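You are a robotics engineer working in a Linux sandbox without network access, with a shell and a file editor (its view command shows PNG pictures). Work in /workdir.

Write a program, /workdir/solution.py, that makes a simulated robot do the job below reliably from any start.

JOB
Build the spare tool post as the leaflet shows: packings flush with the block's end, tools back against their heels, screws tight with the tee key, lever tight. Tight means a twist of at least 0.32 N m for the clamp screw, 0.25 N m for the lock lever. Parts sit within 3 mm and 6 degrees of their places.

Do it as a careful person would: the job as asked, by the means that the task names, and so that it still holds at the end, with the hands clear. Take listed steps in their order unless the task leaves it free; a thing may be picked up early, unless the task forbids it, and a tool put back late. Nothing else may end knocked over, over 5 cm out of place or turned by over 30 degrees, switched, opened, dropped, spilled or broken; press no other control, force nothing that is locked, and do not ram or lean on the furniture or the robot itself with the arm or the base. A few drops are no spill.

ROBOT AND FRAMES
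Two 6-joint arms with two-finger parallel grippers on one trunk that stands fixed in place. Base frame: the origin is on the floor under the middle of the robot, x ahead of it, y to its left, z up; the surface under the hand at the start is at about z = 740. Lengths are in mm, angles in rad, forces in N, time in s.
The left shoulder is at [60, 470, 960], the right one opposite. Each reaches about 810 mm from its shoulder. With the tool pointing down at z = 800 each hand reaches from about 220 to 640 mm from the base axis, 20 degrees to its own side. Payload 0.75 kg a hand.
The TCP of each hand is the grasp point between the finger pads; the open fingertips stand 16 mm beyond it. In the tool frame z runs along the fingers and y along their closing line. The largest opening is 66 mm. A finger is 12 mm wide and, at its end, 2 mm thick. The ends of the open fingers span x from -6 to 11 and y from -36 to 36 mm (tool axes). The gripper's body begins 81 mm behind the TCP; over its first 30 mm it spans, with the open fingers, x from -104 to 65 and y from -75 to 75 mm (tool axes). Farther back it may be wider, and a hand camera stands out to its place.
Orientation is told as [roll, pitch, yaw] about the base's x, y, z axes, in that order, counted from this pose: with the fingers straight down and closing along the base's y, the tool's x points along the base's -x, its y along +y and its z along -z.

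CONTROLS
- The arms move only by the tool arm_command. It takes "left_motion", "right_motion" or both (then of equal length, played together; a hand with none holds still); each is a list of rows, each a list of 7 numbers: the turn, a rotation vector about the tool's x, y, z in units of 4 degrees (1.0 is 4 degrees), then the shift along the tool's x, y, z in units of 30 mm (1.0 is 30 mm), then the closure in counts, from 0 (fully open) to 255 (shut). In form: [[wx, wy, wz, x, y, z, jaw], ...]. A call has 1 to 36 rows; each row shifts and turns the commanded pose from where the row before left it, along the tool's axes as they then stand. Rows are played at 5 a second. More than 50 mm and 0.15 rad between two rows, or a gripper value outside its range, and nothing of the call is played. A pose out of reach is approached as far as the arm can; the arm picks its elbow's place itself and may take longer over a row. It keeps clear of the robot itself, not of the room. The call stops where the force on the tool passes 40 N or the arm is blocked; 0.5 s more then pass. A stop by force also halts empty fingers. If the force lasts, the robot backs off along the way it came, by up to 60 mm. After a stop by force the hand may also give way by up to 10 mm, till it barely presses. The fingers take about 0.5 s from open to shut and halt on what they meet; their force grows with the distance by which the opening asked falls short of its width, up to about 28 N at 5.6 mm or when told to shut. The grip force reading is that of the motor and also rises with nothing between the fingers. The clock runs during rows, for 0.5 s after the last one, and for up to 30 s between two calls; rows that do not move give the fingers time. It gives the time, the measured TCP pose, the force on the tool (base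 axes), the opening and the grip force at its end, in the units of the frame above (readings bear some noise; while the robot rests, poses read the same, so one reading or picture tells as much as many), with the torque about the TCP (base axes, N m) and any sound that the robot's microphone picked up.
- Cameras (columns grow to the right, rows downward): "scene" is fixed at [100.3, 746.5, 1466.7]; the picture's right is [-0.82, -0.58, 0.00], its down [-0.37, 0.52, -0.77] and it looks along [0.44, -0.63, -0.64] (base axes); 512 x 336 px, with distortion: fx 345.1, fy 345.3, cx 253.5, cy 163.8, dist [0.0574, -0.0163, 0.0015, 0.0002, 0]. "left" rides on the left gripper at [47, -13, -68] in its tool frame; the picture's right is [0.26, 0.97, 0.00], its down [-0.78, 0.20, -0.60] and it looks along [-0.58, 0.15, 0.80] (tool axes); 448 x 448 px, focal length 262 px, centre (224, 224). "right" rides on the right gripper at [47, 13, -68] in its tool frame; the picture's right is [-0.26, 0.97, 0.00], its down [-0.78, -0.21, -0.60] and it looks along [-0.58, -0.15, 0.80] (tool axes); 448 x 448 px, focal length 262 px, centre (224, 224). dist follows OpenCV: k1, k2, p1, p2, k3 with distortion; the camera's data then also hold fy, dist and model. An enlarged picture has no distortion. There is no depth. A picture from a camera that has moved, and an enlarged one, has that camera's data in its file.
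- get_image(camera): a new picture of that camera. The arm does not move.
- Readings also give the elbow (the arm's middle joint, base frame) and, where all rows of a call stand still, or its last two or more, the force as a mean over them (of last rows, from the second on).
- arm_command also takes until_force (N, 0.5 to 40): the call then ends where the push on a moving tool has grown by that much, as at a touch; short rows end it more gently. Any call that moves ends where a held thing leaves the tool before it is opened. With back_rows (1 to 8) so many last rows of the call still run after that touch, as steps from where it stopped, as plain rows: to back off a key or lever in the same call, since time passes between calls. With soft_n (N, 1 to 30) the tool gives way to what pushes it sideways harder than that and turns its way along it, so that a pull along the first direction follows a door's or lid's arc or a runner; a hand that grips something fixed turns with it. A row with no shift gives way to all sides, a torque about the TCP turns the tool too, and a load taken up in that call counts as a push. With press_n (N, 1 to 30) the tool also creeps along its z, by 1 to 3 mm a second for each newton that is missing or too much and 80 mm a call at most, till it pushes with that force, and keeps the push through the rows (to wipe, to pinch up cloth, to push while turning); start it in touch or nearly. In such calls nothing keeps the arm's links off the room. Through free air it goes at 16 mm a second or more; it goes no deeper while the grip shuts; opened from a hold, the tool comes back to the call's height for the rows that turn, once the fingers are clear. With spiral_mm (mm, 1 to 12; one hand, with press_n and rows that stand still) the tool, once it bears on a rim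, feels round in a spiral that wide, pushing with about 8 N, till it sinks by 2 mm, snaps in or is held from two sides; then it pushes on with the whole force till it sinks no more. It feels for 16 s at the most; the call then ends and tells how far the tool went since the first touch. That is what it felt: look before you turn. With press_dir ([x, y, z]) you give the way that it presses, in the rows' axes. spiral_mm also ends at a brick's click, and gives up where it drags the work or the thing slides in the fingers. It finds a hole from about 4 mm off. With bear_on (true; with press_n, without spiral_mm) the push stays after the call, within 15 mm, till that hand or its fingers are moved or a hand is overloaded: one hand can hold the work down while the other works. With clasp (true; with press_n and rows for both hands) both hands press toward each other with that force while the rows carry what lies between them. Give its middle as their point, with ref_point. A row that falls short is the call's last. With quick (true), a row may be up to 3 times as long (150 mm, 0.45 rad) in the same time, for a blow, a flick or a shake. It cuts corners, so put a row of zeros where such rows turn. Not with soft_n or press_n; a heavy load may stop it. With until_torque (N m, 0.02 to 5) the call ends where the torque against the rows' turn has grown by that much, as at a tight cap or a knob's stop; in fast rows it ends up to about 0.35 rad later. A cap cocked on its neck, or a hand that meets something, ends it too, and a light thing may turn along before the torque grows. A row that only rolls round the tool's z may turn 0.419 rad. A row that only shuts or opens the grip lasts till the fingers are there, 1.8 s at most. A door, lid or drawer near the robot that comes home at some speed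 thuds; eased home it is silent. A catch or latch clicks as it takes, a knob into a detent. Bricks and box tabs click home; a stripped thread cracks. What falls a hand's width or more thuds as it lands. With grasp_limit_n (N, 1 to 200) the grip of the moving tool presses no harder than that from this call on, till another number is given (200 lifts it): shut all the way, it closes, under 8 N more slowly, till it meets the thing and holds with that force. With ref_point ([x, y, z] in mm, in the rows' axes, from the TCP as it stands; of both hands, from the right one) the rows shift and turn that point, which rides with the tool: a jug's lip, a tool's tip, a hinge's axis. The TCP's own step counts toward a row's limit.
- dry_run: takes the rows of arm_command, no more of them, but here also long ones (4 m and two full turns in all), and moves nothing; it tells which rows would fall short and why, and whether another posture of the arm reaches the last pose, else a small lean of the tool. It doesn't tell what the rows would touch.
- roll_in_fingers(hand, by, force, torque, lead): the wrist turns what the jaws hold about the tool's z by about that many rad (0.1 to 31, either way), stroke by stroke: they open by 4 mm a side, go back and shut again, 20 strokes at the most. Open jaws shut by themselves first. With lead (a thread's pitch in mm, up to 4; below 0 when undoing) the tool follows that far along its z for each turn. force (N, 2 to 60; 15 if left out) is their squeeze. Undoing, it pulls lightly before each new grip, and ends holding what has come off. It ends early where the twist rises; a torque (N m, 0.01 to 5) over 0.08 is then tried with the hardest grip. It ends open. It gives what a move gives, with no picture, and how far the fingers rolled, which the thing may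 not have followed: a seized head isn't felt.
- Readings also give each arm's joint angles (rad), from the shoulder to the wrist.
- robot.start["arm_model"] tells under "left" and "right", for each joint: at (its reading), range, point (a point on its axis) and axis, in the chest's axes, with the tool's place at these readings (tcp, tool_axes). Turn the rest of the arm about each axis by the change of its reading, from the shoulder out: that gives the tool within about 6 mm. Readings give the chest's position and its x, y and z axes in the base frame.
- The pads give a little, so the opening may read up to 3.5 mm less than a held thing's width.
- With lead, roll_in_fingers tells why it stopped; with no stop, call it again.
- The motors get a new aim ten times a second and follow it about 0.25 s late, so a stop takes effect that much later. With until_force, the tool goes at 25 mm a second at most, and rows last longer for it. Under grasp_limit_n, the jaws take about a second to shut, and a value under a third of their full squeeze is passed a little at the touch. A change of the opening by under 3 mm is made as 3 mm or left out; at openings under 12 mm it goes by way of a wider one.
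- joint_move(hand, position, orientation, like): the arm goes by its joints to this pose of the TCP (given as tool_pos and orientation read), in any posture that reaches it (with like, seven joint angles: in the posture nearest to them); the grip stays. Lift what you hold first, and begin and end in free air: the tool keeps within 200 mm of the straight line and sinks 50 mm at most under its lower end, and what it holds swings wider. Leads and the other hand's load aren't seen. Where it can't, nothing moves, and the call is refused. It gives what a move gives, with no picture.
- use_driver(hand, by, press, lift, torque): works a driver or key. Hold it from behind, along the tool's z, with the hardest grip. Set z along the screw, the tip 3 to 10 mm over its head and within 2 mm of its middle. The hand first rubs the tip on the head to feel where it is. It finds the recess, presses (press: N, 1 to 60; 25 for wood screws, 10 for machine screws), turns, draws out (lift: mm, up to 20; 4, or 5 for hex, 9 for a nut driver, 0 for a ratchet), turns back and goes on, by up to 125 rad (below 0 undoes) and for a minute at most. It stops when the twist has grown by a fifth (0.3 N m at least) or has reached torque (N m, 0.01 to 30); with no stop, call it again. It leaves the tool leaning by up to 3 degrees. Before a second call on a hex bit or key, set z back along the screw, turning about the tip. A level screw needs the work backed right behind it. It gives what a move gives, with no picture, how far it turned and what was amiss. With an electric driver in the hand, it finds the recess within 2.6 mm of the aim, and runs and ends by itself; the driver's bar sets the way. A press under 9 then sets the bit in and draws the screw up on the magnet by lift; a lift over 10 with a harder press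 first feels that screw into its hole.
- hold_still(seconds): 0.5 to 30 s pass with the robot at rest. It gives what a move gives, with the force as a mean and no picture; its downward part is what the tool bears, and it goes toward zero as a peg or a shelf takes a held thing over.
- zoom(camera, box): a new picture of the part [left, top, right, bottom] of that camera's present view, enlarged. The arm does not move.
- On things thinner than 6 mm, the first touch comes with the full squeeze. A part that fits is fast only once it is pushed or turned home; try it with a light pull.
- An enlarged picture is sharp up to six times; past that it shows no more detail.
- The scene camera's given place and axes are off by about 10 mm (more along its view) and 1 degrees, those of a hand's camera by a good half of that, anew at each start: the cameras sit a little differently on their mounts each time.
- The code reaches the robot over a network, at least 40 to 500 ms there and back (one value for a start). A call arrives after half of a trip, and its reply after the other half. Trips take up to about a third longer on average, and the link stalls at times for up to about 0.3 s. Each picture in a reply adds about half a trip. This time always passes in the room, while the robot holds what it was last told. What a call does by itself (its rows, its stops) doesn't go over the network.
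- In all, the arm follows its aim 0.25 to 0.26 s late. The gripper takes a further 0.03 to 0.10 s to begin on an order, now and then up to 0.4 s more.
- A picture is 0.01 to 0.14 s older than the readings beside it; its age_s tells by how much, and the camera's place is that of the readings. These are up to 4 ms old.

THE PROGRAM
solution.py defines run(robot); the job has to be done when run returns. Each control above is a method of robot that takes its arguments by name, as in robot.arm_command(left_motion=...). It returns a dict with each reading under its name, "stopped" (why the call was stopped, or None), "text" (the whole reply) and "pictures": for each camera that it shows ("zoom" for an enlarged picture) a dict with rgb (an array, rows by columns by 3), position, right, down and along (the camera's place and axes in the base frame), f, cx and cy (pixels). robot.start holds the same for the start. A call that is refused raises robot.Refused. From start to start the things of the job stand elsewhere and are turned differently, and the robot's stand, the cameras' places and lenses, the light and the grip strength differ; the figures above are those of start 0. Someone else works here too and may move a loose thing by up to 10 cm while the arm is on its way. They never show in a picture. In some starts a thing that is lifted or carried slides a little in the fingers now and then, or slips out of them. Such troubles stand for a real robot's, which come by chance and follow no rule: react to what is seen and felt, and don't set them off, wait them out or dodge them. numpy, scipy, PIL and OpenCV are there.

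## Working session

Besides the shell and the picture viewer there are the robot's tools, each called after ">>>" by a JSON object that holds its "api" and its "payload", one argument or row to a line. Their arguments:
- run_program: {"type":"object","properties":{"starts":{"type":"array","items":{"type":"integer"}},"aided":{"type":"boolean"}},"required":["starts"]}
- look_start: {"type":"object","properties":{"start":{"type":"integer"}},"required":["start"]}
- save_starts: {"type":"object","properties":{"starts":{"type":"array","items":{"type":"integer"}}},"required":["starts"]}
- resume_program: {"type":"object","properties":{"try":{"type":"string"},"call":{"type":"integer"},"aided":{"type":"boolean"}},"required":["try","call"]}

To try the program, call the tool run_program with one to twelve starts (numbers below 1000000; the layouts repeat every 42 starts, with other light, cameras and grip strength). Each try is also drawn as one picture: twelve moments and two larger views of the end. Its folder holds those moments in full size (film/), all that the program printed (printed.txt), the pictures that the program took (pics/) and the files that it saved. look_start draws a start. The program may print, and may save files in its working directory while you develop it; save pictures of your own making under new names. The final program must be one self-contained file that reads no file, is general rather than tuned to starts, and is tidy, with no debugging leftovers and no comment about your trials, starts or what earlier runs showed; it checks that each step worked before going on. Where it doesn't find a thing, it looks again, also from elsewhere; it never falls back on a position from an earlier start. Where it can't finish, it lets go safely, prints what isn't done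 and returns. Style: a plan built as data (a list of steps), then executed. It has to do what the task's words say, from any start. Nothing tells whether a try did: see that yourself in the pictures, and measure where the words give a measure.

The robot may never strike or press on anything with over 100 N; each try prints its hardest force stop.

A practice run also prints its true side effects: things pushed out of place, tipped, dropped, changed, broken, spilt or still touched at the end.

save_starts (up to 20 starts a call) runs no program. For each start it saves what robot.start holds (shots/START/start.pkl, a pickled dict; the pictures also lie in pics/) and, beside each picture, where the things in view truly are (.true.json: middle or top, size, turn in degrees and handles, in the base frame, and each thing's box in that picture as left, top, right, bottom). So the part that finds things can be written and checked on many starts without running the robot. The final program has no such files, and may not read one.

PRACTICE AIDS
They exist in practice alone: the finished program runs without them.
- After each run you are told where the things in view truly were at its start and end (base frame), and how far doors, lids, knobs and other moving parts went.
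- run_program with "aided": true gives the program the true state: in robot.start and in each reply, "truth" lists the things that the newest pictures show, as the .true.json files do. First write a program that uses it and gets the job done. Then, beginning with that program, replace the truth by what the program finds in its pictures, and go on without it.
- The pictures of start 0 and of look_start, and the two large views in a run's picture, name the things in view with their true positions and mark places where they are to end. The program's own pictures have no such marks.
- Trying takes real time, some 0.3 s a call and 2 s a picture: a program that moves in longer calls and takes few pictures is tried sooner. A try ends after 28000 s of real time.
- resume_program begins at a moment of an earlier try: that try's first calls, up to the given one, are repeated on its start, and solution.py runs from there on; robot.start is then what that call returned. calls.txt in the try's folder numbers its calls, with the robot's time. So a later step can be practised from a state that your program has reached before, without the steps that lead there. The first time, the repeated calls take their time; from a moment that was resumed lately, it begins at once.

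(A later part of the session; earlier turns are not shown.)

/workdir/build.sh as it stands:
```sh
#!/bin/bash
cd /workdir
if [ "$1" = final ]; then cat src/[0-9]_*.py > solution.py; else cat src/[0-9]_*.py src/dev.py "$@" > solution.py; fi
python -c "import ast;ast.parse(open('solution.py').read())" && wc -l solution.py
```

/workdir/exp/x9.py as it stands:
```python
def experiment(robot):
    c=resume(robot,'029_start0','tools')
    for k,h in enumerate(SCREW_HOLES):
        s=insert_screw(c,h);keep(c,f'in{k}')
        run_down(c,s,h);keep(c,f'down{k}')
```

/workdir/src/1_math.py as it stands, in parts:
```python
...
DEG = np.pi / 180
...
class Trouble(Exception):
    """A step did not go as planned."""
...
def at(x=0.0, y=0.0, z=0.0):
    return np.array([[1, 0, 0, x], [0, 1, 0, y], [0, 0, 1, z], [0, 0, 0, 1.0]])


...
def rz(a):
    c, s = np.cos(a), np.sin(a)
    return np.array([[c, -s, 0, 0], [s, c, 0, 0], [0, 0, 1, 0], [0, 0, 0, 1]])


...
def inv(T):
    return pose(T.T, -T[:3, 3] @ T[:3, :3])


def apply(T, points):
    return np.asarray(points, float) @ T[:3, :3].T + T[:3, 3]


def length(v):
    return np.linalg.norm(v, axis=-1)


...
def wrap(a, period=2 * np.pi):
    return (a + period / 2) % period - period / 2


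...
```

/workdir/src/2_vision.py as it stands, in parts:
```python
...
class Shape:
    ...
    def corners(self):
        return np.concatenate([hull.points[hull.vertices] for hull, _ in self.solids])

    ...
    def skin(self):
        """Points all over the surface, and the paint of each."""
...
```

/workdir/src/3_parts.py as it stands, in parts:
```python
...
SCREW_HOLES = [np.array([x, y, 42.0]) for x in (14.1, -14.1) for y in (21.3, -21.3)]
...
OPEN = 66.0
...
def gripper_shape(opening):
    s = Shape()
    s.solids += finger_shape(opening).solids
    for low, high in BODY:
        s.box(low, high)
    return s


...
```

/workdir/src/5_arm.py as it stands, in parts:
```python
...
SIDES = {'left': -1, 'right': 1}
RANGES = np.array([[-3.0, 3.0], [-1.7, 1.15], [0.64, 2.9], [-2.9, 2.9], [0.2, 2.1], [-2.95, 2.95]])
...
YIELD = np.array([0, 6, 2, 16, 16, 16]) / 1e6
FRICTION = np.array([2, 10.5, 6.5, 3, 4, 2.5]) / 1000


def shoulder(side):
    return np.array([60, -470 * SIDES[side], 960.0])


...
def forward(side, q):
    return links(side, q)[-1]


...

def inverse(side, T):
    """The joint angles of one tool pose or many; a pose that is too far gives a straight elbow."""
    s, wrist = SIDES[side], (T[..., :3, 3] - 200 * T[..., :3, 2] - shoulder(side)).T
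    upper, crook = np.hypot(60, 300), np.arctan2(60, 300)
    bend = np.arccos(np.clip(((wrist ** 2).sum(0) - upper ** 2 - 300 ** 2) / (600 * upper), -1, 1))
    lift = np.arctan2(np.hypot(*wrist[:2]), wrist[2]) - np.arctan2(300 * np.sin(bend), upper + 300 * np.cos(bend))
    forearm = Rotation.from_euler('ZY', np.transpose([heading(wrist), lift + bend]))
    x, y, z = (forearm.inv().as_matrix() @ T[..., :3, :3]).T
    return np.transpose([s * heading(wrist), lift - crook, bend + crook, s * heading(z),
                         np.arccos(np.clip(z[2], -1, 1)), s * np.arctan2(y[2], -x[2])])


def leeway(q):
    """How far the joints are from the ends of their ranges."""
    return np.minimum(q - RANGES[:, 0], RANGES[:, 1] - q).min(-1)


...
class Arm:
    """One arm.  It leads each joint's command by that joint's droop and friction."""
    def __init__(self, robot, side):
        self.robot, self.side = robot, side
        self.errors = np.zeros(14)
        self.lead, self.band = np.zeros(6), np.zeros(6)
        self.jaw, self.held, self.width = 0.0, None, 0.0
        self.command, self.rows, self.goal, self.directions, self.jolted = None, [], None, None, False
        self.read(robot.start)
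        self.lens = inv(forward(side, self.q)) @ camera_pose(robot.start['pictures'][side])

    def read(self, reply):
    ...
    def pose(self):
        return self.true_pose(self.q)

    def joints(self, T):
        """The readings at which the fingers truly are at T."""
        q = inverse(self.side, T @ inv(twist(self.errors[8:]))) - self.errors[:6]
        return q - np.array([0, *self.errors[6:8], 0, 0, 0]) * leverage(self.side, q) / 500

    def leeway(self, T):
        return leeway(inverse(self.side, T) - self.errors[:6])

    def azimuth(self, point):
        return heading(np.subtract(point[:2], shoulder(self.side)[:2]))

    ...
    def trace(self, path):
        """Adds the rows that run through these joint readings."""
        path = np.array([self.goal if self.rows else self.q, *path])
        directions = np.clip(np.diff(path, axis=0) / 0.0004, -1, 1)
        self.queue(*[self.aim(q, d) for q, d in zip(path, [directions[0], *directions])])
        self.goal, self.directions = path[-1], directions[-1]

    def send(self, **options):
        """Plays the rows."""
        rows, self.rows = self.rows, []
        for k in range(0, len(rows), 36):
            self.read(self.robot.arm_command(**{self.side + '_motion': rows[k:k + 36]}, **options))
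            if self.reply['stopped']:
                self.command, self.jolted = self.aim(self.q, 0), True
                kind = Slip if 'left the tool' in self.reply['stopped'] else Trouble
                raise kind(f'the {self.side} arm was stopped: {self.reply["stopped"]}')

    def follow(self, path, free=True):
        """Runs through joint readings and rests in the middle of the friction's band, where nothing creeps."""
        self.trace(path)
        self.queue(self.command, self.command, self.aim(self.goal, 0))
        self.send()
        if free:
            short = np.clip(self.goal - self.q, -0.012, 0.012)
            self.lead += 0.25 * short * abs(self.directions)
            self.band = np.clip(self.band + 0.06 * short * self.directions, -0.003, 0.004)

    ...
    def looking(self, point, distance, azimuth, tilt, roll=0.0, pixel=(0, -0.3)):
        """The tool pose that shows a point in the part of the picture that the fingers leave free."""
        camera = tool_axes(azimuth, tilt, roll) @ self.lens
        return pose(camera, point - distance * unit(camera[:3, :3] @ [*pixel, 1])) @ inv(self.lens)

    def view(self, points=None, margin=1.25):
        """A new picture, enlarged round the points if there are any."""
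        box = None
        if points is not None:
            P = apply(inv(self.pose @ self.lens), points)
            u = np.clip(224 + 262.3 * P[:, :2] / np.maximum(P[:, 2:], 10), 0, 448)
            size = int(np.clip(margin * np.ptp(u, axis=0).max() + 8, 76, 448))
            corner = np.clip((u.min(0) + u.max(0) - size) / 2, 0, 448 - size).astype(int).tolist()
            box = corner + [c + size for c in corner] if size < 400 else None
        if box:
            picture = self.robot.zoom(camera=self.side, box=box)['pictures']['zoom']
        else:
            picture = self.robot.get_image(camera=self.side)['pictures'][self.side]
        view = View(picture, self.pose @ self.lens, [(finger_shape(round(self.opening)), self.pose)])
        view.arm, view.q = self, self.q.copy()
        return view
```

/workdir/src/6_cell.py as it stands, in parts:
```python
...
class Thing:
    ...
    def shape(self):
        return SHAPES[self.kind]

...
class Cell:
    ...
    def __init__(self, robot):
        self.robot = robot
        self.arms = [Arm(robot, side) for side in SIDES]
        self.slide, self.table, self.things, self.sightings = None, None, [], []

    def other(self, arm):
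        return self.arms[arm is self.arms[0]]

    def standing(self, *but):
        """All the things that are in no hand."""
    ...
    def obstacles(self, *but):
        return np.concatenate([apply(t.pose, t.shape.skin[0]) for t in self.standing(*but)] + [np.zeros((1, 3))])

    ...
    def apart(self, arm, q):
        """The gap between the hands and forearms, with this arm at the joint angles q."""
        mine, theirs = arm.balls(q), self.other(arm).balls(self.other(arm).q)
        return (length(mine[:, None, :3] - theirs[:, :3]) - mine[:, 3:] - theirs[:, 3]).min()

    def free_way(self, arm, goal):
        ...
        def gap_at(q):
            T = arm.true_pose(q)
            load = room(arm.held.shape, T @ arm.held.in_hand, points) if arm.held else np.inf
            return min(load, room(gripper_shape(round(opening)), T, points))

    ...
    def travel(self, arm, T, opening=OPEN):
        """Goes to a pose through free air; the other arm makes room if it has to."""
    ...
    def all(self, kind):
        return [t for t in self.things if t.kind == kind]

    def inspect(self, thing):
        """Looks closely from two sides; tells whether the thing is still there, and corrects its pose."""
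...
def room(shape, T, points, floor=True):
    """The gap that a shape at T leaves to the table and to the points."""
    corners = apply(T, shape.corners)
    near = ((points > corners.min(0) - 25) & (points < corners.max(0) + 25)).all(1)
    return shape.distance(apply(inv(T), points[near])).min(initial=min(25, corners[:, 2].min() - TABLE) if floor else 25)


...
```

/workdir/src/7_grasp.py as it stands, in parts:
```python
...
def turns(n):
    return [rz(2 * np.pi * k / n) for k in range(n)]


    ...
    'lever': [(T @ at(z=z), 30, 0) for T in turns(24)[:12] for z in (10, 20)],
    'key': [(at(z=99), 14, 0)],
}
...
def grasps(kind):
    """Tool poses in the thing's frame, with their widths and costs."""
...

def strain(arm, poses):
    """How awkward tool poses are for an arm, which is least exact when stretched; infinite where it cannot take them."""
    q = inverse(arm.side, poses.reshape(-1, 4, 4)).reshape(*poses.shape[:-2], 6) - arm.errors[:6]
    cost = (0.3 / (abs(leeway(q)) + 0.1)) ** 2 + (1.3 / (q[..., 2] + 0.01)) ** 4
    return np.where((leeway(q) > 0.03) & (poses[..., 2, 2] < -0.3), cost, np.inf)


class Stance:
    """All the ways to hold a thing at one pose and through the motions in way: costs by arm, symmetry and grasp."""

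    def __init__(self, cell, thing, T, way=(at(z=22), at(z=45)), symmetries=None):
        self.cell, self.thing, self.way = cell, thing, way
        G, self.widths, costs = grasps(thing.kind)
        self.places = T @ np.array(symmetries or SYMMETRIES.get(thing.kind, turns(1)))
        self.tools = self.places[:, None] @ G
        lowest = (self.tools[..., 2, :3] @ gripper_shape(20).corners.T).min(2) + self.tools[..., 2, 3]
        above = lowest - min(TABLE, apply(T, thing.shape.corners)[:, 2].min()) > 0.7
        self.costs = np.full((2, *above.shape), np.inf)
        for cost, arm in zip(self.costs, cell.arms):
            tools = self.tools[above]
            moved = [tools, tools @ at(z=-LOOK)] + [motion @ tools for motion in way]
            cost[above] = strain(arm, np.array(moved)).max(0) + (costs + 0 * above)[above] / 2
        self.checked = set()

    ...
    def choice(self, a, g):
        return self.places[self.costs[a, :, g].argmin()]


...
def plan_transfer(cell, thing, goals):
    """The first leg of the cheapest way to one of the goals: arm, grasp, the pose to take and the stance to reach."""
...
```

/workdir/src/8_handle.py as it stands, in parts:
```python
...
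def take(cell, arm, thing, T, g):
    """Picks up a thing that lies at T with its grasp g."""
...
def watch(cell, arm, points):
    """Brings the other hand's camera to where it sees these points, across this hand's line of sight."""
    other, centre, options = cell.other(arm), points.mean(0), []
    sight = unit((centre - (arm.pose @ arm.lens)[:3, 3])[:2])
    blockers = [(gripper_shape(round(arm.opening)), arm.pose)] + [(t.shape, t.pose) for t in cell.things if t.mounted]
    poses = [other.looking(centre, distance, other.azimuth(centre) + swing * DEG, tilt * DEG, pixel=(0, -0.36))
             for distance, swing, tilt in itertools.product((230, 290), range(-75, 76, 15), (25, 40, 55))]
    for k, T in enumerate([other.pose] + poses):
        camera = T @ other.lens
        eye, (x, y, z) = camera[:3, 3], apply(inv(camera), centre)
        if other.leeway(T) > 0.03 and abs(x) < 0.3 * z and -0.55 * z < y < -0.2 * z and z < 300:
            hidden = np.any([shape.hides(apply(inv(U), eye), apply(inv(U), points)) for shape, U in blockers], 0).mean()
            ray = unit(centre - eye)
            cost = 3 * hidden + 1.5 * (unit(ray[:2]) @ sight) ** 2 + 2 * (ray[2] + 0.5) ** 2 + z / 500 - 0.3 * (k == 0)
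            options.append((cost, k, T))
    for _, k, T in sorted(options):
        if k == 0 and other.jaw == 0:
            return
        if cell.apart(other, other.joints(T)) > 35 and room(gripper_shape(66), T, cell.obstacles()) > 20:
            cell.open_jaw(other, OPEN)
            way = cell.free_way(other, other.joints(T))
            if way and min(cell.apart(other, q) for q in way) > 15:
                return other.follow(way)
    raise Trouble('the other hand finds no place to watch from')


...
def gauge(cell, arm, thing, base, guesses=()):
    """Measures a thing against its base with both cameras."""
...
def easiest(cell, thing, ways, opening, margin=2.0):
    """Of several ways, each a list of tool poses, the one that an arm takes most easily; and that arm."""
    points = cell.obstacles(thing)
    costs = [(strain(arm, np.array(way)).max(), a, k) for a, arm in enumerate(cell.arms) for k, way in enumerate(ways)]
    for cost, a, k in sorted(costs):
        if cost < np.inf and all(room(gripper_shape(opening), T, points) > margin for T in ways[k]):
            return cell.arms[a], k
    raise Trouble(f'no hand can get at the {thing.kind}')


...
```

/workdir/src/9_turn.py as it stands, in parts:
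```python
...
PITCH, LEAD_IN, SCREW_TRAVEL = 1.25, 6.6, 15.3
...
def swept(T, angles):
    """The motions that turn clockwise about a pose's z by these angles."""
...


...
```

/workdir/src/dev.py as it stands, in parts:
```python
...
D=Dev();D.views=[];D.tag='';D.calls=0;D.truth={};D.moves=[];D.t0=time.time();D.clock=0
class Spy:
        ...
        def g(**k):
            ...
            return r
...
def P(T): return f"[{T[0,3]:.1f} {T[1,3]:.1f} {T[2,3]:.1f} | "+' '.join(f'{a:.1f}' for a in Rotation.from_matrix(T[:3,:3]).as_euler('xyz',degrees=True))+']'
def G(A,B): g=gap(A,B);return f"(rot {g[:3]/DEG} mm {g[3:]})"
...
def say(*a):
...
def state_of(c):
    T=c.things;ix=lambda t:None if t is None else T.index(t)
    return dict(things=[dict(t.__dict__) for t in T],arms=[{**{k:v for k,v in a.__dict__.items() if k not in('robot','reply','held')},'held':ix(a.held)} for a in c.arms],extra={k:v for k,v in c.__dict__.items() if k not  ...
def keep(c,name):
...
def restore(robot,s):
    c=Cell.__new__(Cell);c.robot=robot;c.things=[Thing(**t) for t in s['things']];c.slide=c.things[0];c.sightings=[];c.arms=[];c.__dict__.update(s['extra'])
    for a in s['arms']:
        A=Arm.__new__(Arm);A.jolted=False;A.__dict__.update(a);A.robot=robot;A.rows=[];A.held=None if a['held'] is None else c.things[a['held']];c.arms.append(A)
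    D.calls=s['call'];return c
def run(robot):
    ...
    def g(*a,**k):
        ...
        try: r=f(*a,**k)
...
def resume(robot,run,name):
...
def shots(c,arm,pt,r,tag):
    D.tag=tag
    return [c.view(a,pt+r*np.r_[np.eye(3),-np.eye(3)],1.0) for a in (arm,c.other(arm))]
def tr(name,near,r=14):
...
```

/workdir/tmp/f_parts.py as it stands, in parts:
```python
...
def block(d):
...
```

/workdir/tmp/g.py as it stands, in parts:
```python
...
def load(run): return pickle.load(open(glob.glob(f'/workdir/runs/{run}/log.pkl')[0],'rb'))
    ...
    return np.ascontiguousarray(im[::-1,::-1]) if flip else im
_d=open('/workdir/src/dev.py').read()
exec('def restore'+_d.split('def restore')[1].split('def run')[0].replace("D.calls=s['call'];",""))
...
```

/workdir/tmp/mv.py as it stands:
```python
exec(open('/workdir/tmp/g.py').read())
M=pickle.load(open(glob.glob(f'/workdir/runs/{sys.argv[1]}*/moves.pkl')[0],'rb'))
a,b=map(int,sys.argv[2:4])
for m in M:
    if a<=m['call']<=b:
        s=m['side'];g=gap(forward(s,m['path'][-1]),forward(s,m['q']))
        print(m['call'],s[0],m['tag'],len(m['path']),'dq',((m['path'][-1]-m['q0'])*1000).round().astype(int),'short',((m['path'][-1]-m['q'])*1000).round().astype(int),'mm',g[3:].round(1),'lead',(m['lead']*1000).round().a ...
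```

View /workdir/runs/035_start0/film/11_1050s.png

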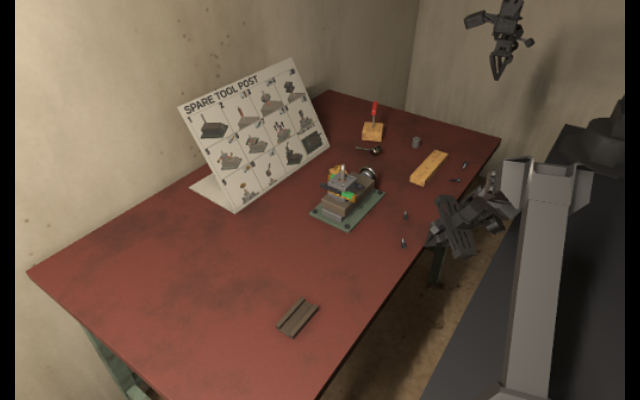

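```bash
cd /workdir && cat > tmp/body.py <<'E'
exec(open('/workdir/tmp/g.py').read())
B=pickle.load(open('runs/037_start0/body.pkl','rb'))
sk=gripper_shape(66)
hull=sk.corners[ConvexHull(sk.corners).vertices];print(len(hull))
for pts in (sk.skin[0][::5],hull):
  hit=np.array([apply(forward(s,q),pts) for s,q,w in B if 'body' in w and 'row 1' not in w and 'row 1,' not in w])
  free=np.array([apply(forward(s,np.r_[q0,q[1:]]),pts) for s,q,w in B if not w for q0 in np.arange(.5,1.7,.1)])
  def dist(b,p):
    d=np.stack([b[...,0]-p[0],b[...,2]-p[1]],-1)
    return (length(np.maximum(d,0))+np.minimum(d.max(-1),0)-p[2]).min(-1)
  r=least_squares(lambda p:np.r_[dist(hit,p),np.minimum(dist(free,p),0)*.5],[150,820,20],loss='soft_l1',f_scale=5)
  print(r.x,r.cost);print(dist(hit,r.x).round());print(np.sort(dist(free,r.x))[:12].round())
  print(dist(apply(forward('left',np.array([1.185,.63,1.75,-.98,.67,-.97])),pts),r.x))
E
python tmp/body.py
```

```text
32
[181.85 843.09  -7.14] 1048.9130858482688
[  2. -17.  -1.   1.   0.  -3.   1.   2.   2.  -1.   5.  -1.   3.  21.   5.  -4.   1.  -3.  -9.   3.   1.  -9.  -4.   4.  -8.   1.   1.  -1.   1. 134.   0. -23.  -5.   4.]
[ 4.  4.  4.  8.  8. 10. 10. 10. 12. 14. 23. 23.]
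1.3288690480976317
[171.12 833.63   4.46] 1139.5569559125126
[  2. -18.  -4.   0.   4.  -4.   1.   2.   2.  -3.   4.  -2.   2.  16.   6.   9.  -4.  -5.  -7.   3.  -2. -10.  -4.  -2. -10.   1.   9.   4.   2. 132.   2. -25.  -9.   6.]
[-1. -1. -1.  4.  4.  5.  5.  7.  9. 12. 17. 17.]
20.012764821171473
```

```bash
cd /workdir && python - <<'E'
p='/workdir/src/5_arm.py';s=open(p).read()
s=s.replace('''def leeway(q):
    """How far the joints are from the ends of their ranges."""
    return np.minimum(q - RANGES[:, 0], RANGES[:, 1] - q).min(-1)
''','''def trunk_gap(T):
    """The gap between the gripper, at one pose or many, and the robot's trunk."""
    poses, skin = T.reshape(-1, 4, 4), gripper_shape(OPEN).skin[0][::12]
    gaps, near = np.full(len(poses), 100.0), poses[:, 0, 3] - 200 * poses[:, 0, 2].clip(0) < TRUNK_FRONT + 170
    x, z = (poses[near, k, :3] @ skin.T + poses[near, k, 3:] for k in (0, 2))
    gaps[near] = np.maximum(x - TRUNK_FRONT, z - TRUNK_TOP).min(1)
    return gaps.reshape(T.shape[:-2])
''')
s=s.replace('''    def leeway(self, T):
        return leeway(inverse(self.side, T) - self.errors[:6])
''','''    def leeway(self, T):
        """How far the joints are from the ends of their ranges, and from the trunk, at one tool pose or many."""
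        q = inverse(self.side, T) - self.errors[:6]
        return np.minimum(np.minimum(q - RANGES[:, 0], RANGES[:, 1] - q).min(-1), trunk_gap(T) / 400)
''')
s=s.replace('''FRICTION = np.array([2, 10.5, 6.5, 3, 4, 2.5]) / 1000
''','''FRICTION = np.array([2, 10.5, 6.5, 3, 4, 2.5]) / 1000
TRUNK_FRONT, TRUNK_TOP = 182, 843
''')
s=s.replace('''        if free:
            short = np.clip''','''        if free and abs(self.goal - self.q).max() > 0.06:
            raise Trouble(f'the {self.side} arm does not get where it is sent')
        if free:
            short = np.clip''')
open(p,'w').write(s)
p='/workdir/src/7_grasp.py';s=open(p).read()
s=s.replace('''    q = inverse(arm.side, poses.reshape(-1, 4, 4)).reshape(*poses.shape[:-2], 6) - arm.errors[:6]
    cost = (0.3 / (abs(leeway(q)) + 0.1)) ** 2 + (1.3 / (q[..., 2] + 0.01)) ** 4
    return np.where((leeway(q) > 0.03) & (poses[..., 2, 2] < -0.3), cost, np.inf)
''','''    T = poses.reshape(-1, 4, 4)
    leeway = arm.leeway(T)
    cost = (0.3 / (abs(leeway) + 0.1)) ** 2 + (1.3 / elbow_angle(arm.side, T)) ** 4
    return np.where((leeway > 0.03) & (T[:, 2, 2] < -0.3), cost, np.inf).reshape(poses.shape[:-2])
''')
open(p,'w').write(s)
p='/workdir/src/5_arm.py';s=open(p).read()
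s=s.replace('''def inverse(side, T):
    """The joint angles of one tool pose or many; a pose that is too far gives a straight elbow."""
    s, wrist = SIDES[side], (T[..., :3, 3] - 200 * T[..., :3, 2] - shoulder(side)).T
    upper, crook = np.hypot(60, 300), np.arctan2(60, 300)
    bend = np.arccos(np.clip(((wrist ** 2).sum(0) - upper ** 2 - 300 ** 2) / (600 * upper), -1, 1))
    lift = np.arctan2(np.hypot(*wrist[:2]), wrist[2]) - np.arctan2(300 * np.sin(bend), upper + 300 * np.cos(bend))
''','''def elbow_angle(side, T):
    """The elbow's angle at one tool pose or many; a pose that is too far gives a straight elbow."""
    reach = length(T[..., :3, 3] - 200 * T[..., :3, 2] - shoulder(side))
    return CROOK + np.arccos(np.clip((reach ** 2 - UPPER_ARM ** 2 - 300 ** 2) / (600 * UPPER_ARM), -1, 1))


def inverse(side, T):
    """The joint angles of one tool pose or many."""
    s, wrist = SIDES[side], (T[..., :3, 3] - 200 * T[..., :3, 2] - shoulder(side)).T
    bend = elbow_angle(side, T) - CROOK
    lift = np.arctan2(np.hypot(*wrist[:2]), wrist[2]) - np.arctan2(300 * np.sin(bend), UPPER_ARM + 300 * np.cos(bend))
''').replace("lift - crook, bend + crook","lift - CROOK, bend + CROOK").replace("TRUNK_FRONT, TRUNK_TOP = 182, 843\n","TRUNK_FRONT, TRUNK_TOP = 182, 843\nUPPER_ARM, CROOK = np.hypot(60, 300), np.arctan2(60, 300)\n")
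open(p,'w').write(s)
p='/workdir/src/6_cell.py';s=open(p).read()
s=s.replace("return min(load, room(gripper_shape(round(opening)), T, points))","return min(load, trunk_gap(T), room(gripper_shape(round(opening)), T, points))")
open(p,'w').write(s)
E
grep -n 'leeway(' src/*.py | grep -v '\.leeway(' ; python - <<'E'
exec(open('/workdir/tmp/g.py').read())
print(len(gripper_shape(OPEN).skin[0][::12]))
B=pickle.load(open('runs/037_start0/body.pkl','rb'))
print(np.array([trunk_gap(forward(s,q)) for s,q,w in B if 'body' in w and 'row 1' not in w]).round())
E
./build.sh exp/x9.py
```

```text
src/5_arm.py:108:    def leeway(self, T):
598
[ -3. -24.  -9.  -5. -10. -10.  -6.  -6.  -3.  -4.  -0.  -5.  -0.  15.  -3.  -9.  -0. -10. -12.  -4.   2. -15.  -7.   1. -13.  -6.  -4.  -6.  -5. 130.  -7. -26.  -7.  -4.]
1770 solution.py
```

>>> {"api": "resume_program", "payload": {
  "try": "029_start0",
  "call": 421,
  "aided": true
}}

```text
start 0: the program ran to its end; ended at 2869 s after 737 calls; force stops 0; side effects: none; picture: runs/038_start0/film.png
truly, at the start (base frame, mm): bronze pivot sleeve middle [442.0, 23.0, 764.0], turned 88.0 degrees; seating ring middle [723.0, 318.0, 744.0], turned 32.0 degrees; slotted tool block middle [529.0, 233.0, 761.0], turned 90.0 degrees; heeled packing middle [431.0, 447.0, 748.0], turned -113.0 degrees; green lathe tool middle [679.0, 426.0, 746.0], turned -100.0 degrees; heeled packing middle [402.0, 303.0, 748.0], turned 177.0 degrees; green lathe tool middle [540.0, 388.0, 746.0], turned -107.0 degrees; tall post collar middle [542.0, -382.0, 754.0], turned 34.0 degrees; brass thrust washer middle [659.0, -107.0, 762.0], turned -126.0 degrees; clamp screw middle [412.0, -49.0, 745.0], turned -64.0 degrees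; clamp screw middle [546.0, -171.0, 745.0], turned -115.0 degrees; clamp screw middle [367.0, -268.0, 745.0], turned 87.0 degrees; clamp screw middle [370.0, -354.0, 745.0], turned 96.0 degrees; lock lever middle [650.0, -264.0, 751.0], turned -16.0 degrees; screw block middle [450.0, -280.0, 751.0], turned -90.0 degrees; washer peg middle [659.0, -107.0, 752.0], turned -126.0 degrees
truly, at the end (base frame, mm): bronze pivot sleeve middle [560.0, 30.0, 818.0], turned 124.0 degrees; seating ring middle [560.0, 30.0, 798.0], turned -89.0 degrees; slotted tool block middle [560.0, 29.0, 823.0], turned 86.0 degrees; heeled packing middle [573.0, 7.0, 820.0], turned 88.0 degrees; green lathe tool middle [557.0, 9.0, 823.0], turned 87.0 degrees; heeled packing middle [552.0, 51.0, 820.0], turned -94.0 degrees; green lathe tool middle [568.0, 50.0, 823.0], turned -94.0 degrees; tall post collar middle [542.0, -382.0, 754.0], turned 34.0 degrees; brass thrust washer middle [659.0, -107.0, 762.0], turned -126.0 degrees; clamp screw middle [572.0, 7.0, 844.0], turned -63.0 degrees; clamp screw middle [547.0, 51.0, 844.0], turned 179.0 degrees; clamp screw middle [548.0, 15.0, 859.0], turned -135.0 degrees; lock lever middle [650.0, -264.0, 751.0], turned -16.0 degrees; washer peg middle [659.0, -107.0, 752.0], turned -126.0 degrees; packing rest middle [450.0, 360.0, 747.0], turned -90.0 degrees; tool post leaflet middle [870.0, -11.0, 873.0], turned -92.0 degrees
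```

```bash
cd /workdir && ./L | cut -c1-220
```

```text
/workdir/runs/038_start0
 425 957s inspect screw True [550.2 -181.3 742.1 | 0.1 82.0 126.5] (rot [0.89 0.65 1.35] mm [ 0.54 2.3 -1.8 ])
 434 980s take screw right moved (rot [0.42 0.31 0.12] mm [-0.43 0.63 0.66]) opening 12.2 of 13 tilt 18 score 0.50
 440 996s set_down [354.7 14.8 743.6 | 54.7 -77.8 -145.3]
 445 1009s inspect screw True [357.7 15.6 743.7 | 0.1 82.2 89.2] (rot [ -1.22 -168.66 -22.07] mm [2.93 0.8 0.11])
 454 1031s take screw left moved (rot [-0.29 0.01 -0.44] mm [-0.16 1.43 -0.08]) opening 12.0 of 13 tilt 38 score 0.56
 459 1046s over [1.25 0.69 0.41] [ 0.32 1.56 -14.52]
 471 1068s in (rot [ 0.01 0.37 -0.12] mm [-0.3 -0.21 -7.01])
 474 1077s == kept in0
 474 1077s strokes left 30 140 [0.61 0.85 0.93 0.29 0.85 2.28]
 490 1126s !! arm_command stopped in row 8 (left hand): the held thing left the tool; the commanded pose is now the measured one
 494 1130s ran 6.42 ([576.0, 49.0, 850.0], -40.0, 0) ([560.0, 29.0, 823.0], 86.0, 0)
 494 1130s strokes left 30 90 [ 0.61 0.88 0.89 0.3 0.88 -0.52]
 547 1291s ran 1.12 ([576.0, 49.0, 845.0], -115.0, 0) ([560.0, 29.0, 823.0], 86.0, 0)
 547 1291s strokes left 30 50 [0.62 0.88 0.92 0.29 0.85 2.27]
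 597 1412s ran 0.8 ([576.0, 49.0, 844.0], 129.0, 0) ([560.0, 29.0, 823.0], 86.0, 0)
 597 1412s strokes left 30 40 [0.62 0.87 0.92 0.29 0.85 2.27]
 637 1511s ran 0.68 ([576.0, 49.0, 844.0], 128.0, 0) ([560.0, 29.0, 823.0], 86.0, 0)
 637 1511s == kept down0
 642 1527s inspect screw True [413.4 -61.4 743.4 | -0.1 82.1 116.3] (rot [ 0.81 0.39 -1.37] mm [ 0.23 1.33 -0.42])
 652 1552s take screw right moved (rot [1.03 0.52 1.17] mm [ 0.57 -0.19 0.02]) opening 12.0 of 13 tilt 16 score 0.62
 656 1564s over [ 3.02 -0.57 -0.52] [ 1.17 1.26 -11.45]
 664 1576s over [-0.08 -1.61 -0.21] [0.45 0.3 0.48]
 674 1594s in (rot [-2.22 0.53 -0.32] mm [-0.3 -0.83 -7.45])
 677 1602s == kept in1
 677 1602s strokes right 40 120 [ 0.73 0.89 0.93 0.06 0.62 -1.05]
 691 1641s !! arm_command stopped in row 4 (right hand): the held thing left the tool; the commanded pose is now the measured one
 696 1649s ran 7.54 ([576.0, 11.0, 851.0], 129.0, 0) ([560.0, 31.0, 823.0], 94.0, 0)
 696 1649s strokes right 45 80 [ 0.64 0.92 0.92 0.59 0.63 -1.29]
 755 1807s ran 2.94 ([575.0, 10.0, 847.0], -123.0, 0) ([560.0, 31.0, 823.0], 93.0, 0)
 755 1807s strokes right 45 20 [ 0.74 0.87 1.03 0.04 0.45 -2.78]
 896 2143s ran -1.0 ([575.0, 10.0, 844.0], -58.0, 0) ([560.0, 31.0, 823.0], 91.0, 0)
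 896 2143s == kept down1
 901 2159s inspect screw True [375.8 -260.9 741.6 | 0.1 81.8 -152.7] (rot [-0.55 1.15 3.87] mm [ 2.91 1.97 -2.3 ])
 909 2176s take screw right moved (rot [-0.46 0.89 -0.3 ] mm [-0.19 0.06 0.34]) opening 12.0 of 13 tilt 17 score 0.55
 915 2192s set_down [354.7 -9.2 743.6 | 54.7 -77.8 -145.3]
 920 2207s inspect screw True [355.6 -8.4 743.1 | 0.0 82.1 88.6] (rot [ -1.92 -168.71 -22.23] mm [ 0.88 0.81 -0.54])
 928 2228s take screw left moved (rot [-0.62 -0. 1.32] mm [1.07 1.33 0.78]) opening 12.0 of 13 tilt 46 score 0.58
 932 2240s over [-0.84 -0.08 -0.95] [ -1.41 0.8 -15.79]
 944 2262s in (rot [ 0.25 0.72 -0.02] mm [ 0.3 -0.27 -6.84])
 947 2271s == kept in2
 947 2271s strokes left 20 140 [ 0.7 0.87 0.85 0.04 1.05 -0.34]
 990 2404s ran 2.68 ([548.0, 51.0, 846.0], 3.0, 0) ([560.0, 29.0, 823.0], 87.0, 0)
 990 2404s strokes left 25 140 [0.65 0.83 0.98 0.23 0.91 2.31]
1021 2505s ran 0.73 ([548.0, 51.0, 844.0], -180.0, 0) ([560.0, 29.0, 823.0], 86.0, 0)
1021 2505s strokes left 25 140 [ 0.7 0.81 1.01 0.04 0.86 -0.34]
1030 2535s !! arm_command stopped in row 10 (left hand): the held thing left the tool; the commanded pose is now the measured one
1035 2546s ran 0.89 ([545.0, 51.0, 844.0], -174.0, 0) ([559.0, 31.0, 823.0], 92.0, 0)
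1035 2546s strokes left 20 140 [0.71 0.86 0.89 0.02 1.01 2.81]
1060 2620s ran 0.82 ([545.0, 51.0, 844.0], -176.0, 0) ([560.0, 31.0, 823.0], 91.0, 0)
1060 2620s strokes left 20 140 [0.71 0.86 0.89 0.02 1.01 2.81]
1079 2681s ran 0.85 ([546.0, 51.0, 844.0], -179.0, 0) ([560.0, 30.0, 823.0], 88.0, 0)
1079 2681s strokes left 20 140 [ 0.7 0.88 0.86 0.04 1.03 -0.34]
1091 2717s !! arm_command stopped in row 9 (left hand): the held thing left the tool; the commanded pose is now the measured one
1096 2723s ran 0.93 ([545.0, 51.0, 844.0], -175.0, 0) ([559.0, 31.0, 823.0], 92.0, 0)
1096 2723s strokes left 20 140 [ 0.71 0.87 0.87 0.04 1.03 -0.34]
1104 2748s !! arm_command stopped in row 9 (left hand): the held thing left the tool; the commanded pose is now the measured one
1108 2752s ran -1.48 ([544.0, 51.0, 844.0], -174.0, 0) ([560.0, 31.0, 823.0], 93.0, 0)
1108 2752s == kept down2
1112 2762s inspect screw True [364.3 -339.7 741.9 | 0.1 81.5 -83.0] (rot [-1.57 -0.21 -0.36] mm [ 0.83 -1.03 -1.9 ])
1120 2781s take screw right moved (rot [-0.56 -0.06 -1.07] mm [0.15 0.17 0.4 ]) opening 12.2 of 13 tilt 35 score 0.67
1128 2807s over [ 5.37 -2.2 0.64] [ -1.22 -1.18 -18.21]
1134 2822s over [-2.16 -1.33 0.04] [-0.38 -2.76 -1.07]
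1141 2832s over [-0.13 -0.92 -0.61] [ 1.09 -1.82 -1.6 ]
1152 2852s in (rot [-0.93 1.91 1.08] mm [-1.04 0.23 -8.88])
1155 2860s == kept in3
1155 2860s strokes right 35 140 [ 0.84 0.91 0.86 -0.27 0.83 -2.21]
1158 2869s Traceback (most recent call last):
 File "solution.py", line 1723, in run
 try: experiment(robot)
 File "solution.py", line 1770, in experiment
 run_down(c,s,h);keep(c,f'down{k}')
 File "solution.py", line 1669, in run_down
 arm = twirl(cell, screw, head, sinking, 1.0 * last)
 File "solution.py", line 1642, in twirl
 cell.travel(arm, T @ rz(span / 2) @ at(z=-40), AJAR)
 File "solution.py", line 1008, in travel
 arm.follow(way)
 File "solution.py", line 1730, in _f
 try: _follow(self,path,*a,**k)
 File "solution.py", line 836, in follow
 raise Trouble(f'the {self.side} arm does not get where it is sent')
<run_path>.Trouble: the right arm does not get where it is sent

1158 2869s real 1468 cpu 55
```

```bash
cd /workdir && cat > tmp/tt.py <<'E'
exec(open('/workdir/tmp/g.py').read())
L=load(sys.argv[1]+'*');prev=None
for l in L:
    T=l['truth'] or []
    b=[t for t in T if 'tool block' in t['name']]
    if not b: continue
    b=b[0];B=at(*b['centre'])@rz((wrap((b['yaw']-90)*DEG,np.pi)))
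    row=[]
    for n in ('packing','lathe tool'):
        for t in sorted([t for t in T if n in t['name'] and 'rest' not in t['name'] and length(np.subtract(t['centre'],b['centre']))<45],key=lambda t:-t['centre'][1]):
            row.append(apply(inv(B),t['centre'])[:2].round(0).astype(int).tolist())
    if len(row)==4 and row!=prev: print(l['call'],b['centre'],b['yaw'],row);prev=row
E
python tmp/tt.py 038 | awk 'NR%2==1'; python tmp/mv.py 038 1152 1158 | cut -c1-200; S=0.9 C=4 python tmp/s.py 038 636 637 895 896 1020 1021 1107 1108
```

```text
423 [560.0, 30.0, 823.0] 91.0 [[-13, 21], [14, -21], [4, 21], [-2, -22]]
493 [560.0, 29.0, 823.0] 86.0 [[-13, 21], [15, -21], [4, 21], [-2, -21]]
636 [560.0, 29.0, 823.0] 86.0 [[-13, 22], [15, -21], [3, 22], [-2, -21]]
695 [560.0, 31.0, 823.0] 94.0 [[-13, 22], [16, -21], [5, 22], [-1, -22]]
895 [560.0, 31.0, 823.0] 91.0 [[-9, 20], [16, -21], [8, 20], [0, -22]]
989 [560.0, 29.0, 823.0] 87.0 [[-8, 21], [16, -21], [9, 21], [0, -21]]
1034 [559.0, 31.0, 823.0] 92.0 [[-8, 20], [16, -22], [9, 21], [0, -22]]
1078 [560.0, 30.0, 823.0] 88.0 [[-9, 21], [15, -21], [7, 21], [-1, -22]]
1107 [560.0, 31.0, 823.0] 93.0 [[-9, 20], [15, -22], [7, 21], [-1, -21]]
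1153 r  12 dq [  258    84  -144 -1645   280 -4048] short [  169   122  -236  -934   502 -4955] mm [-8.2  7.  -6.5] lead [ 1  1  2  3 -6 -7] F [12.5 11.  -4.3]
1155 r  6 dq [ 166 -140  303 -946 -497 1342] short [  241  -530  1154  -867 -1140  1314] mm [-26.6 -12.6 -53.7] lead [ 1  1  2  3 -6 -7] F [-4.8 -2.2  1.2]
1156 l  16 dq [ -790  -468    22  1421  1050 -1672] short [ 2  1  1 -3 -3  4] mm [ 0.5 -0.2 -0.6] lead [ 0  2 -2  1  2  0] F [-0.5  1.6 -1.9]
1158 r  39 dq [  333  -427   747 -1208  -499 -2736] short [  338  -411   728 -1211  -502 -2663] mm [-38.    3.9 -35.8] lead [ 1  1  2  3 -6 -7] F [-6.7 -2.4  1.2]
```

View /workdir/tmp/m.png

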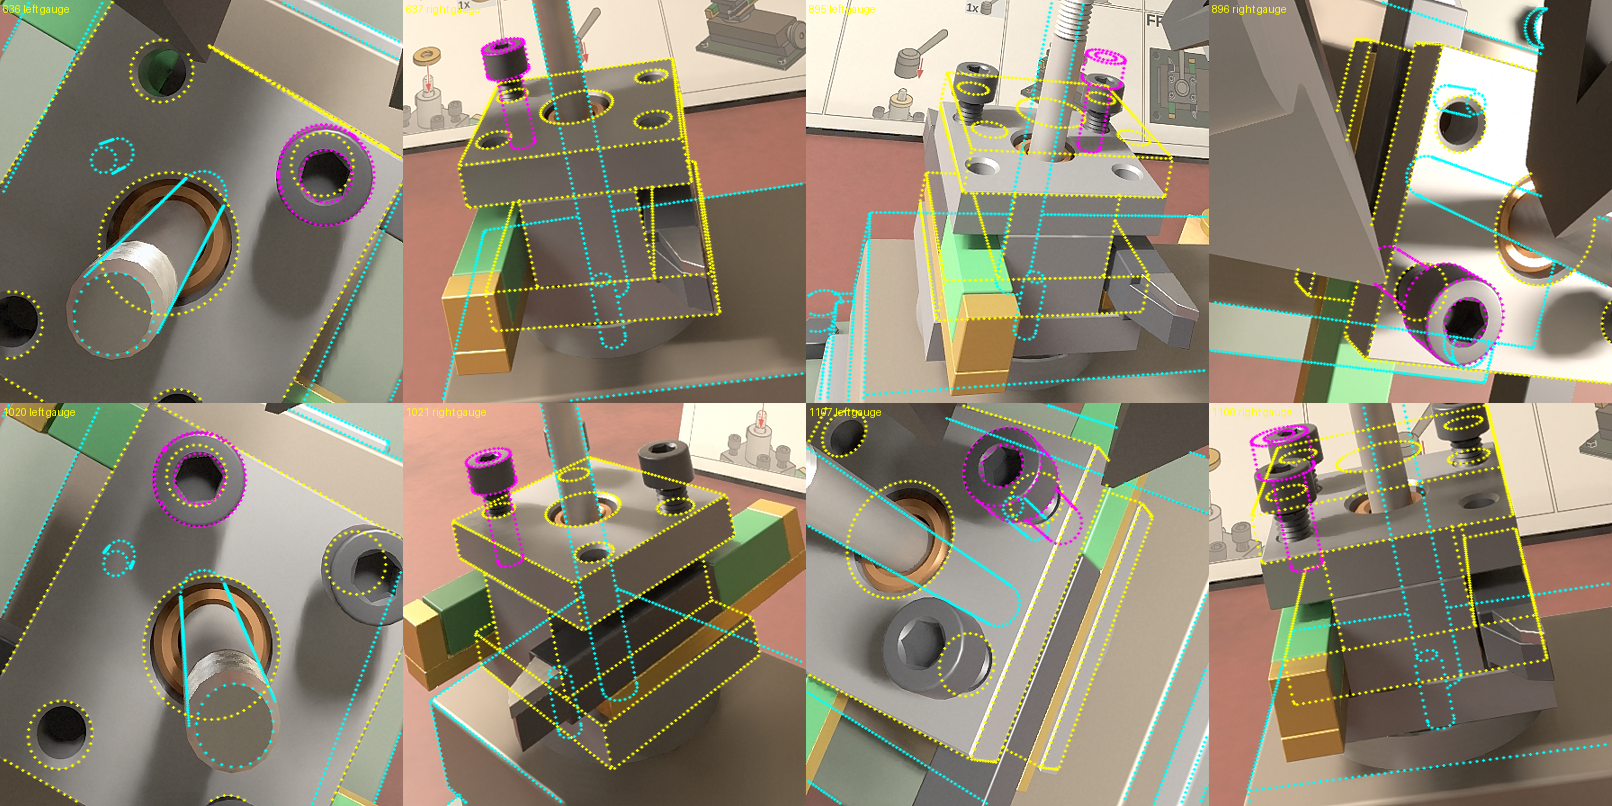

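```bash
cd /workdir && python - <<'E'
p='/workdir/src/5_arm.py';s=open(p).read()
s=s.replace('''        if box:
            picture = self.robot.zoom(camera=self.side, box=box)['pictures']['zoom']
        else:
            picture = self.robot.get_image(camera=self.side)['pictures'][self.side]
''','''        self.read(self.robot.zoom(camera=self.side, box=box) if box else self.robot.get_image(camera=self.side))
        picture = self.reply['pictures']['zoom' if box else self.side]
''')
s=s.replace('''        path = np.array([self.goal if self.rows else self.q, *path])
''','''        path = np.array([self.goal if self.rows else self.q, *path])
        if abs(np.diff(path, axis=0)).max() > 1.0:
            raise Trouble(f'the {self.side} wrist would have to swing round')
''')
open(p,'w').write(s)
p='/workdir/src/7_grasp.py';s=open(p).read()
a=s.index('def strain');b=s.index('class Stance')
s=s[:a]+'''def strain(arm, way):
    """How awkward a run of tool poses is for an arm, which is least exact when stretched; infinite if it cannot."""
    way = np.array(way)
    T = way.reshape(-1, 4, 4)
    leeway, q = arm.leeway(T), inverse(arm.side, T)
    cost = np.where((leeway > 0.03) & (T[:, 2, 2] < -0.3), (0.3 / (abs(leeway) + 0.1)) ** 2 + (1.3 / q[:, 2]) ** 4, np.inf)
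    swing = np.ptp(q.reshape(*way.shape[:-2], 6), axis=0).max(-1)
    return np.where(swing < 2.8, cost.reshape(way.shape[:-2]).max(0), np.inf)


'''+s[b:]
s=s.replace("strain(arm, np.array(moved)).max(0)","strain(arm, moved)")
s=s.replace("""    'key': [(at(z=99), 14, 0)],""","""    'key': [(at(z=99), 14, 0)] + [(T @ at(z=z), 6, 0) for T in turns(12)[:6] for z in (50, 72)],""")
open(p,'w').write(s)
p='/workdir/src/8_handle.py';s=open(p).read()
s=s.replace("strain(arm, np.array(way)).max()","float(strain(arm, way))")
open(p,'w').write(s)
E
cat > exp/x13.py <<'E'
def experiment(robot):
    c=resume(robot,'038_start0','in0')
    s=[t for t in c.all('screw') if t.mounted][0];hole=SCREW_HOLES[0];block=c.all('block')[0]
    key=c.all('key')[0];say(c.inspect(key))
    L,R=c.arms
    say([k for k in R.reply if k!='pictures'])
    goal=block.pose@at(*hole+(30-LEAD_IN-4)*Z)
    st=Stance(c,key,goal,[at(z=10),*swept(goal,np.array([-30,-15,15,30])*DEG)],turns(24));st.costs[0]=np.inf
    arm,g,T,end=plan_transfer(c,key,[st]);say(arm.side,g,P(grasps('key')[0][g]),end is st)
    take(c,arm,key,T,g);say(arm.opening)
    T=end.choice(1,g)
    c.travel(arm,at(z=25)@T@inv(key.in_hand))
    gauge(c,arm,key,block);say(G(key.pose,at(z=25)@T))
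    keep(c,'key')
    tip=key.pose[:3,3]
    for sw,tl in((-40,75),(0,75),(40,75)):
        U=L.looking(tip,130,L.azimuth(tip)+sw*DEG,(tl-40)*DEG+.6)
        say(sw,L.leeway(U),c.apart(L,L.joints(U)),room(gripper_shape(66),U,c.obstacles()))
        if L.leeway(U)>.03 and c.apart(L,L.joints(U))>20 and room(gripper_shape(66),U,c.obstacles())>10:
            c.travel(L,U);D.tag='tip';c.view(L,tip+[0,0,-8]+20*np.r_[np.eye(3),-np.eye(3)],1.0)
    D.tag='tip';c.view(R,tip+[0,0,-8]+20*np.r_[np.eye(3),-np.eye(3)],1.0);c.view(R)
E
./build.sh exp/x13.py
```

```text
1788 solution.py
```

>>> {"api": "resume_program", "payload": {
  "try": "038_start0",
  "call": 474,
  "aided": true
}}

```text
start 0: the program ran to its end; ended at 1084 s after 2 calls; force stops 0; side effects: none; picture: runs/039_start0/film.png
truly, at the start (base frame, mm): bronze pivot sleeve middle [442.0, 23.0, 764.0], turned 88.0 degrees; seating ring middle [723.0, 318.0, 744.0], turned 32.0 degrees; slotted tool block middle [529.0, 233.0, 761.0], turned 90.0 degrees; heeled packing middle [431.0, 447.0, 748.0], turned -113.0 degrees; green lathe tool middle [679.0, 426.0, 746.0], turned -100.0 degrees; heeled packing middle [402.0, 303.0, 748.0], turned 177.0 degrees; green lathe tool middle [540.0, 388.0, 746.0], turned -107.0 degrees; tall post collar middle [542.0, -382.0, 754.0], turned 34.0 degrees; brass thrust washer middle [659.0, -107.0, 762.0], turned -126.0 degrees; clamp screw middle [412.0, -49.0, 745.0], turned -64.0 degrees; clamp screw middle [546.0, -171.0, 745.0], turned -115.0 degrees; clamp screw middle [367.0, -268.0, 745.0], turned 87.0 degrees; clamp screw middle [370.0, -354.0, 745.0], turned 96.0 degrees; lock lever middle [650.0, -264.0, 751.0], turned -16.0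 degrees; screw block middle [450.0, -280.0, 751.0], turned -90.0 degrees; washer peg middle [659.0, -107.0, 752.0], turned -126.0 degrees
truly, at the end (base frame, mm): bronze pivot sleeve middle [560.0, 30.0, 818.0], turned 119.0 degrees; seating ring middle [560.0, 30.0, 798.0], turned -90.0 degrees; slotted tool block middle [560.0, 30.0, 823.0], turned 90.0 degrees; heeled packing middle [574.0, 9.0, 820.0], turned 91.0 degrees; green lathe tool middle [558.0, 8.0, 823.0], turned 91.0 degrees; heeled packing middle [548.0, 51.0, 820.0], turned -89.0 degrees; green lathe tool middle [564.0, 51.0, 823.0], turned -89.0 degrees; tall post collar middle [542.0, -382.0, 754.0], turned 34.0 degrees; brass thrust washer middle [659.0, -107.0, 762.0], turned -126.0 degrees; clamp screw middle [412.0, -49.0, 745.0], turned -64.0 degrees; clamp screw middle [367.0, -268.0, 745.0], turned 87.0 degrees; clamp screw middle [370.0, -354.0, 745.0], turned 96.0 degrees; lock lever middle [650.0, -264.0, 751.0], turned -16.0 degrees; red tee key middle [690.0, -361.0, 799.0], turned -66.0 degrees; key block middle [690.0, -361.0, 757.0], turned -66.0 degrees; washer peg middle [659.0, -107.0, 752.0], turned -126.0 degrees
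```

```bash
cd /workdir && A=1 ./L | cut -c1-420; S=1 C=3 python tmp/s.py 039 take gauge tip
```

```text
/workdir/runs/039_start0
 476 1084s Traceback (most recent call last):
 File "solution.py", line 1725, in run
 try: experiment(robot)
 ~~~~~~~~~~^^^^^^^
 File "solution.py", line 1771, in experiment
 key=c.all('key')[0];say(c.inspect(key))
 ~~~~~~~~~^^^^^
 File "solution.py", line 1749, in _i
 old=D.tag;D.tag='inspect';p=t.pose;r=_insp(s,t);D.tag=old;say(' inspect',t.kind,r,P(t.pose),G(t.pose,p));return r
 ~~~~~^^^^^
 File "solution.py", line 1122, in inspect
 views.append(self.view(arm, centre + reach * circle(8), 1.0))
 ~~~~~~~~~^^^^^^^^^^^^^^^^^^^^^^^^^^^^^^^^^^^^^^
 File "solution.py", line 951, in view
 view, other = arm.view(points, margin), self.other(arm)
 ~~~~~~~~^^^^^^^^^^^^^^^^
 File "solution.py", line 1696, in _v
 v=_view(self,*a,**k);v.log=dict(png=cv2.imencode('.png',v.rgb)[1],f=v.f,c=v.centre+.5,camera=v.camera.copy(),tag=D.tag,call=D.calls,side=self.side,q=self.q.copy(),pose=self.pose,opening=self.opening,truth=D.last.get('truth'),fits
 File "solution.py", line 904, in view
 self.read(self.robot.zoom(camera=self.side, box=box) if box else self.robot.get_image(camera=self.side))
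 ~~~~~~~~~^^^^^^^^^^^^^^^^^^^^^^^^^^^^^^^^^^^^^^^^^^^^^^^^^^^^^^^^^^^^^^^^^^^^^^^^^^^^^^^^^^^^^^^^^^^^^^^
 File "solution.py", line 761, in read
 told = pose(Rotation.from_euler('xyz', reply[side + '_orientation']).as_matrix() @ ry(np.pi)[:3, :3],
 ~~~~~^^^^^^^^^^^^^^^^^^^^^^^
KeyError: 'right_orientation'

 476 1084s real 94 cpu 1Traceback (most recent call last):
  File "/workdir/tmp/s.py", line 15, in <module>
    mont(ims,min(len(ims),int(os.environ.get('C',3))),'tmp/m.png',[f"{l['call']} {l['side']} {l['tag']}" for l in sel])
    ~~~~^^^^^^^^^^^^^^^^^^^^^^^^^^^^^^^^^^^^^^^^^^^^^^^^^^^^^^^^^^^^^^^^^^^^^^^^^^^^^^^^^^^^^^^^^^^^^^^^^^^^^^^^^^^^^^^
  File "/workdir/tmp/mont.py", line 6, in mont
    w=max(i.width for i in ims);h=max(i.height for i in ims)
ValueError: max() iterable argument is empty
```

```bash
cd /workdir && python - <<'E'
p='/workdir/src/5_arm.py';s=open(p).read()
s=s.replace('''        self.read(self.robot.zoom(camera=self.side, box=box) if box else self.robot.get_image(camera=self.side))
        picture = self.reply['pictures']['zoom' if box else self.side]
''','''        reply = self.robot.zoom(camera=self.side, box=box) if box else self.robot.get_image(camera=self.side)
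        picture = reply['pictures']['zoom' if box else self.side]
''')
s=s.replace('''            self.read(self.robot.arm_command(**{self.side + '_motion': rows[k:k + 36]}, **options))
''','''            self.read(self.robot.arm_command(**{self.side + '_motion': rows[k:k + 36]}, **options))
            self.twin.read(self.reply)
''')
s=s.replace("self.robot, self.side = robot, side","self.robot, self.side, self.twin = robot, side, None")
open(p,'w').write(s)
import glob
for p in glob.glob('/workdir/src/[0-9]*.py'):
    s=open(p).read()
    s=s.replace('''    def other(self, arm):
        return self.arms[arm is self.arms[0]]

''','').replace("self.other(arm)","arm.twin").replace("cell.other(arm)","arm.twin")
    s=s.replace('''        self.arms = [Arm(robot, side) for side in SIDES]
''','''        self.arms = left, right = [Arm(robot, side) for side in SIDES]
        left.twin, right.twin = right, left
''')
    open(p,'w').write(s)
p='/workdir/src/dev.py';s=open(p).read()
s=s.replace("('robot','reply','held')","('robot','reply','held','twin')").replace("    D.calls=s['call'];return c","    c.arms[0].twin,c.arms[1].twin=c.arms[::-1]\n    D.calls=s['call'];return c").replace("c.other(arm)","arm.twin")
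open(p,'w').write(s)
E
grep -n 'other(' src/*.py; ./build.sh exp/x13.py
```

```text
1788 solution.py
```

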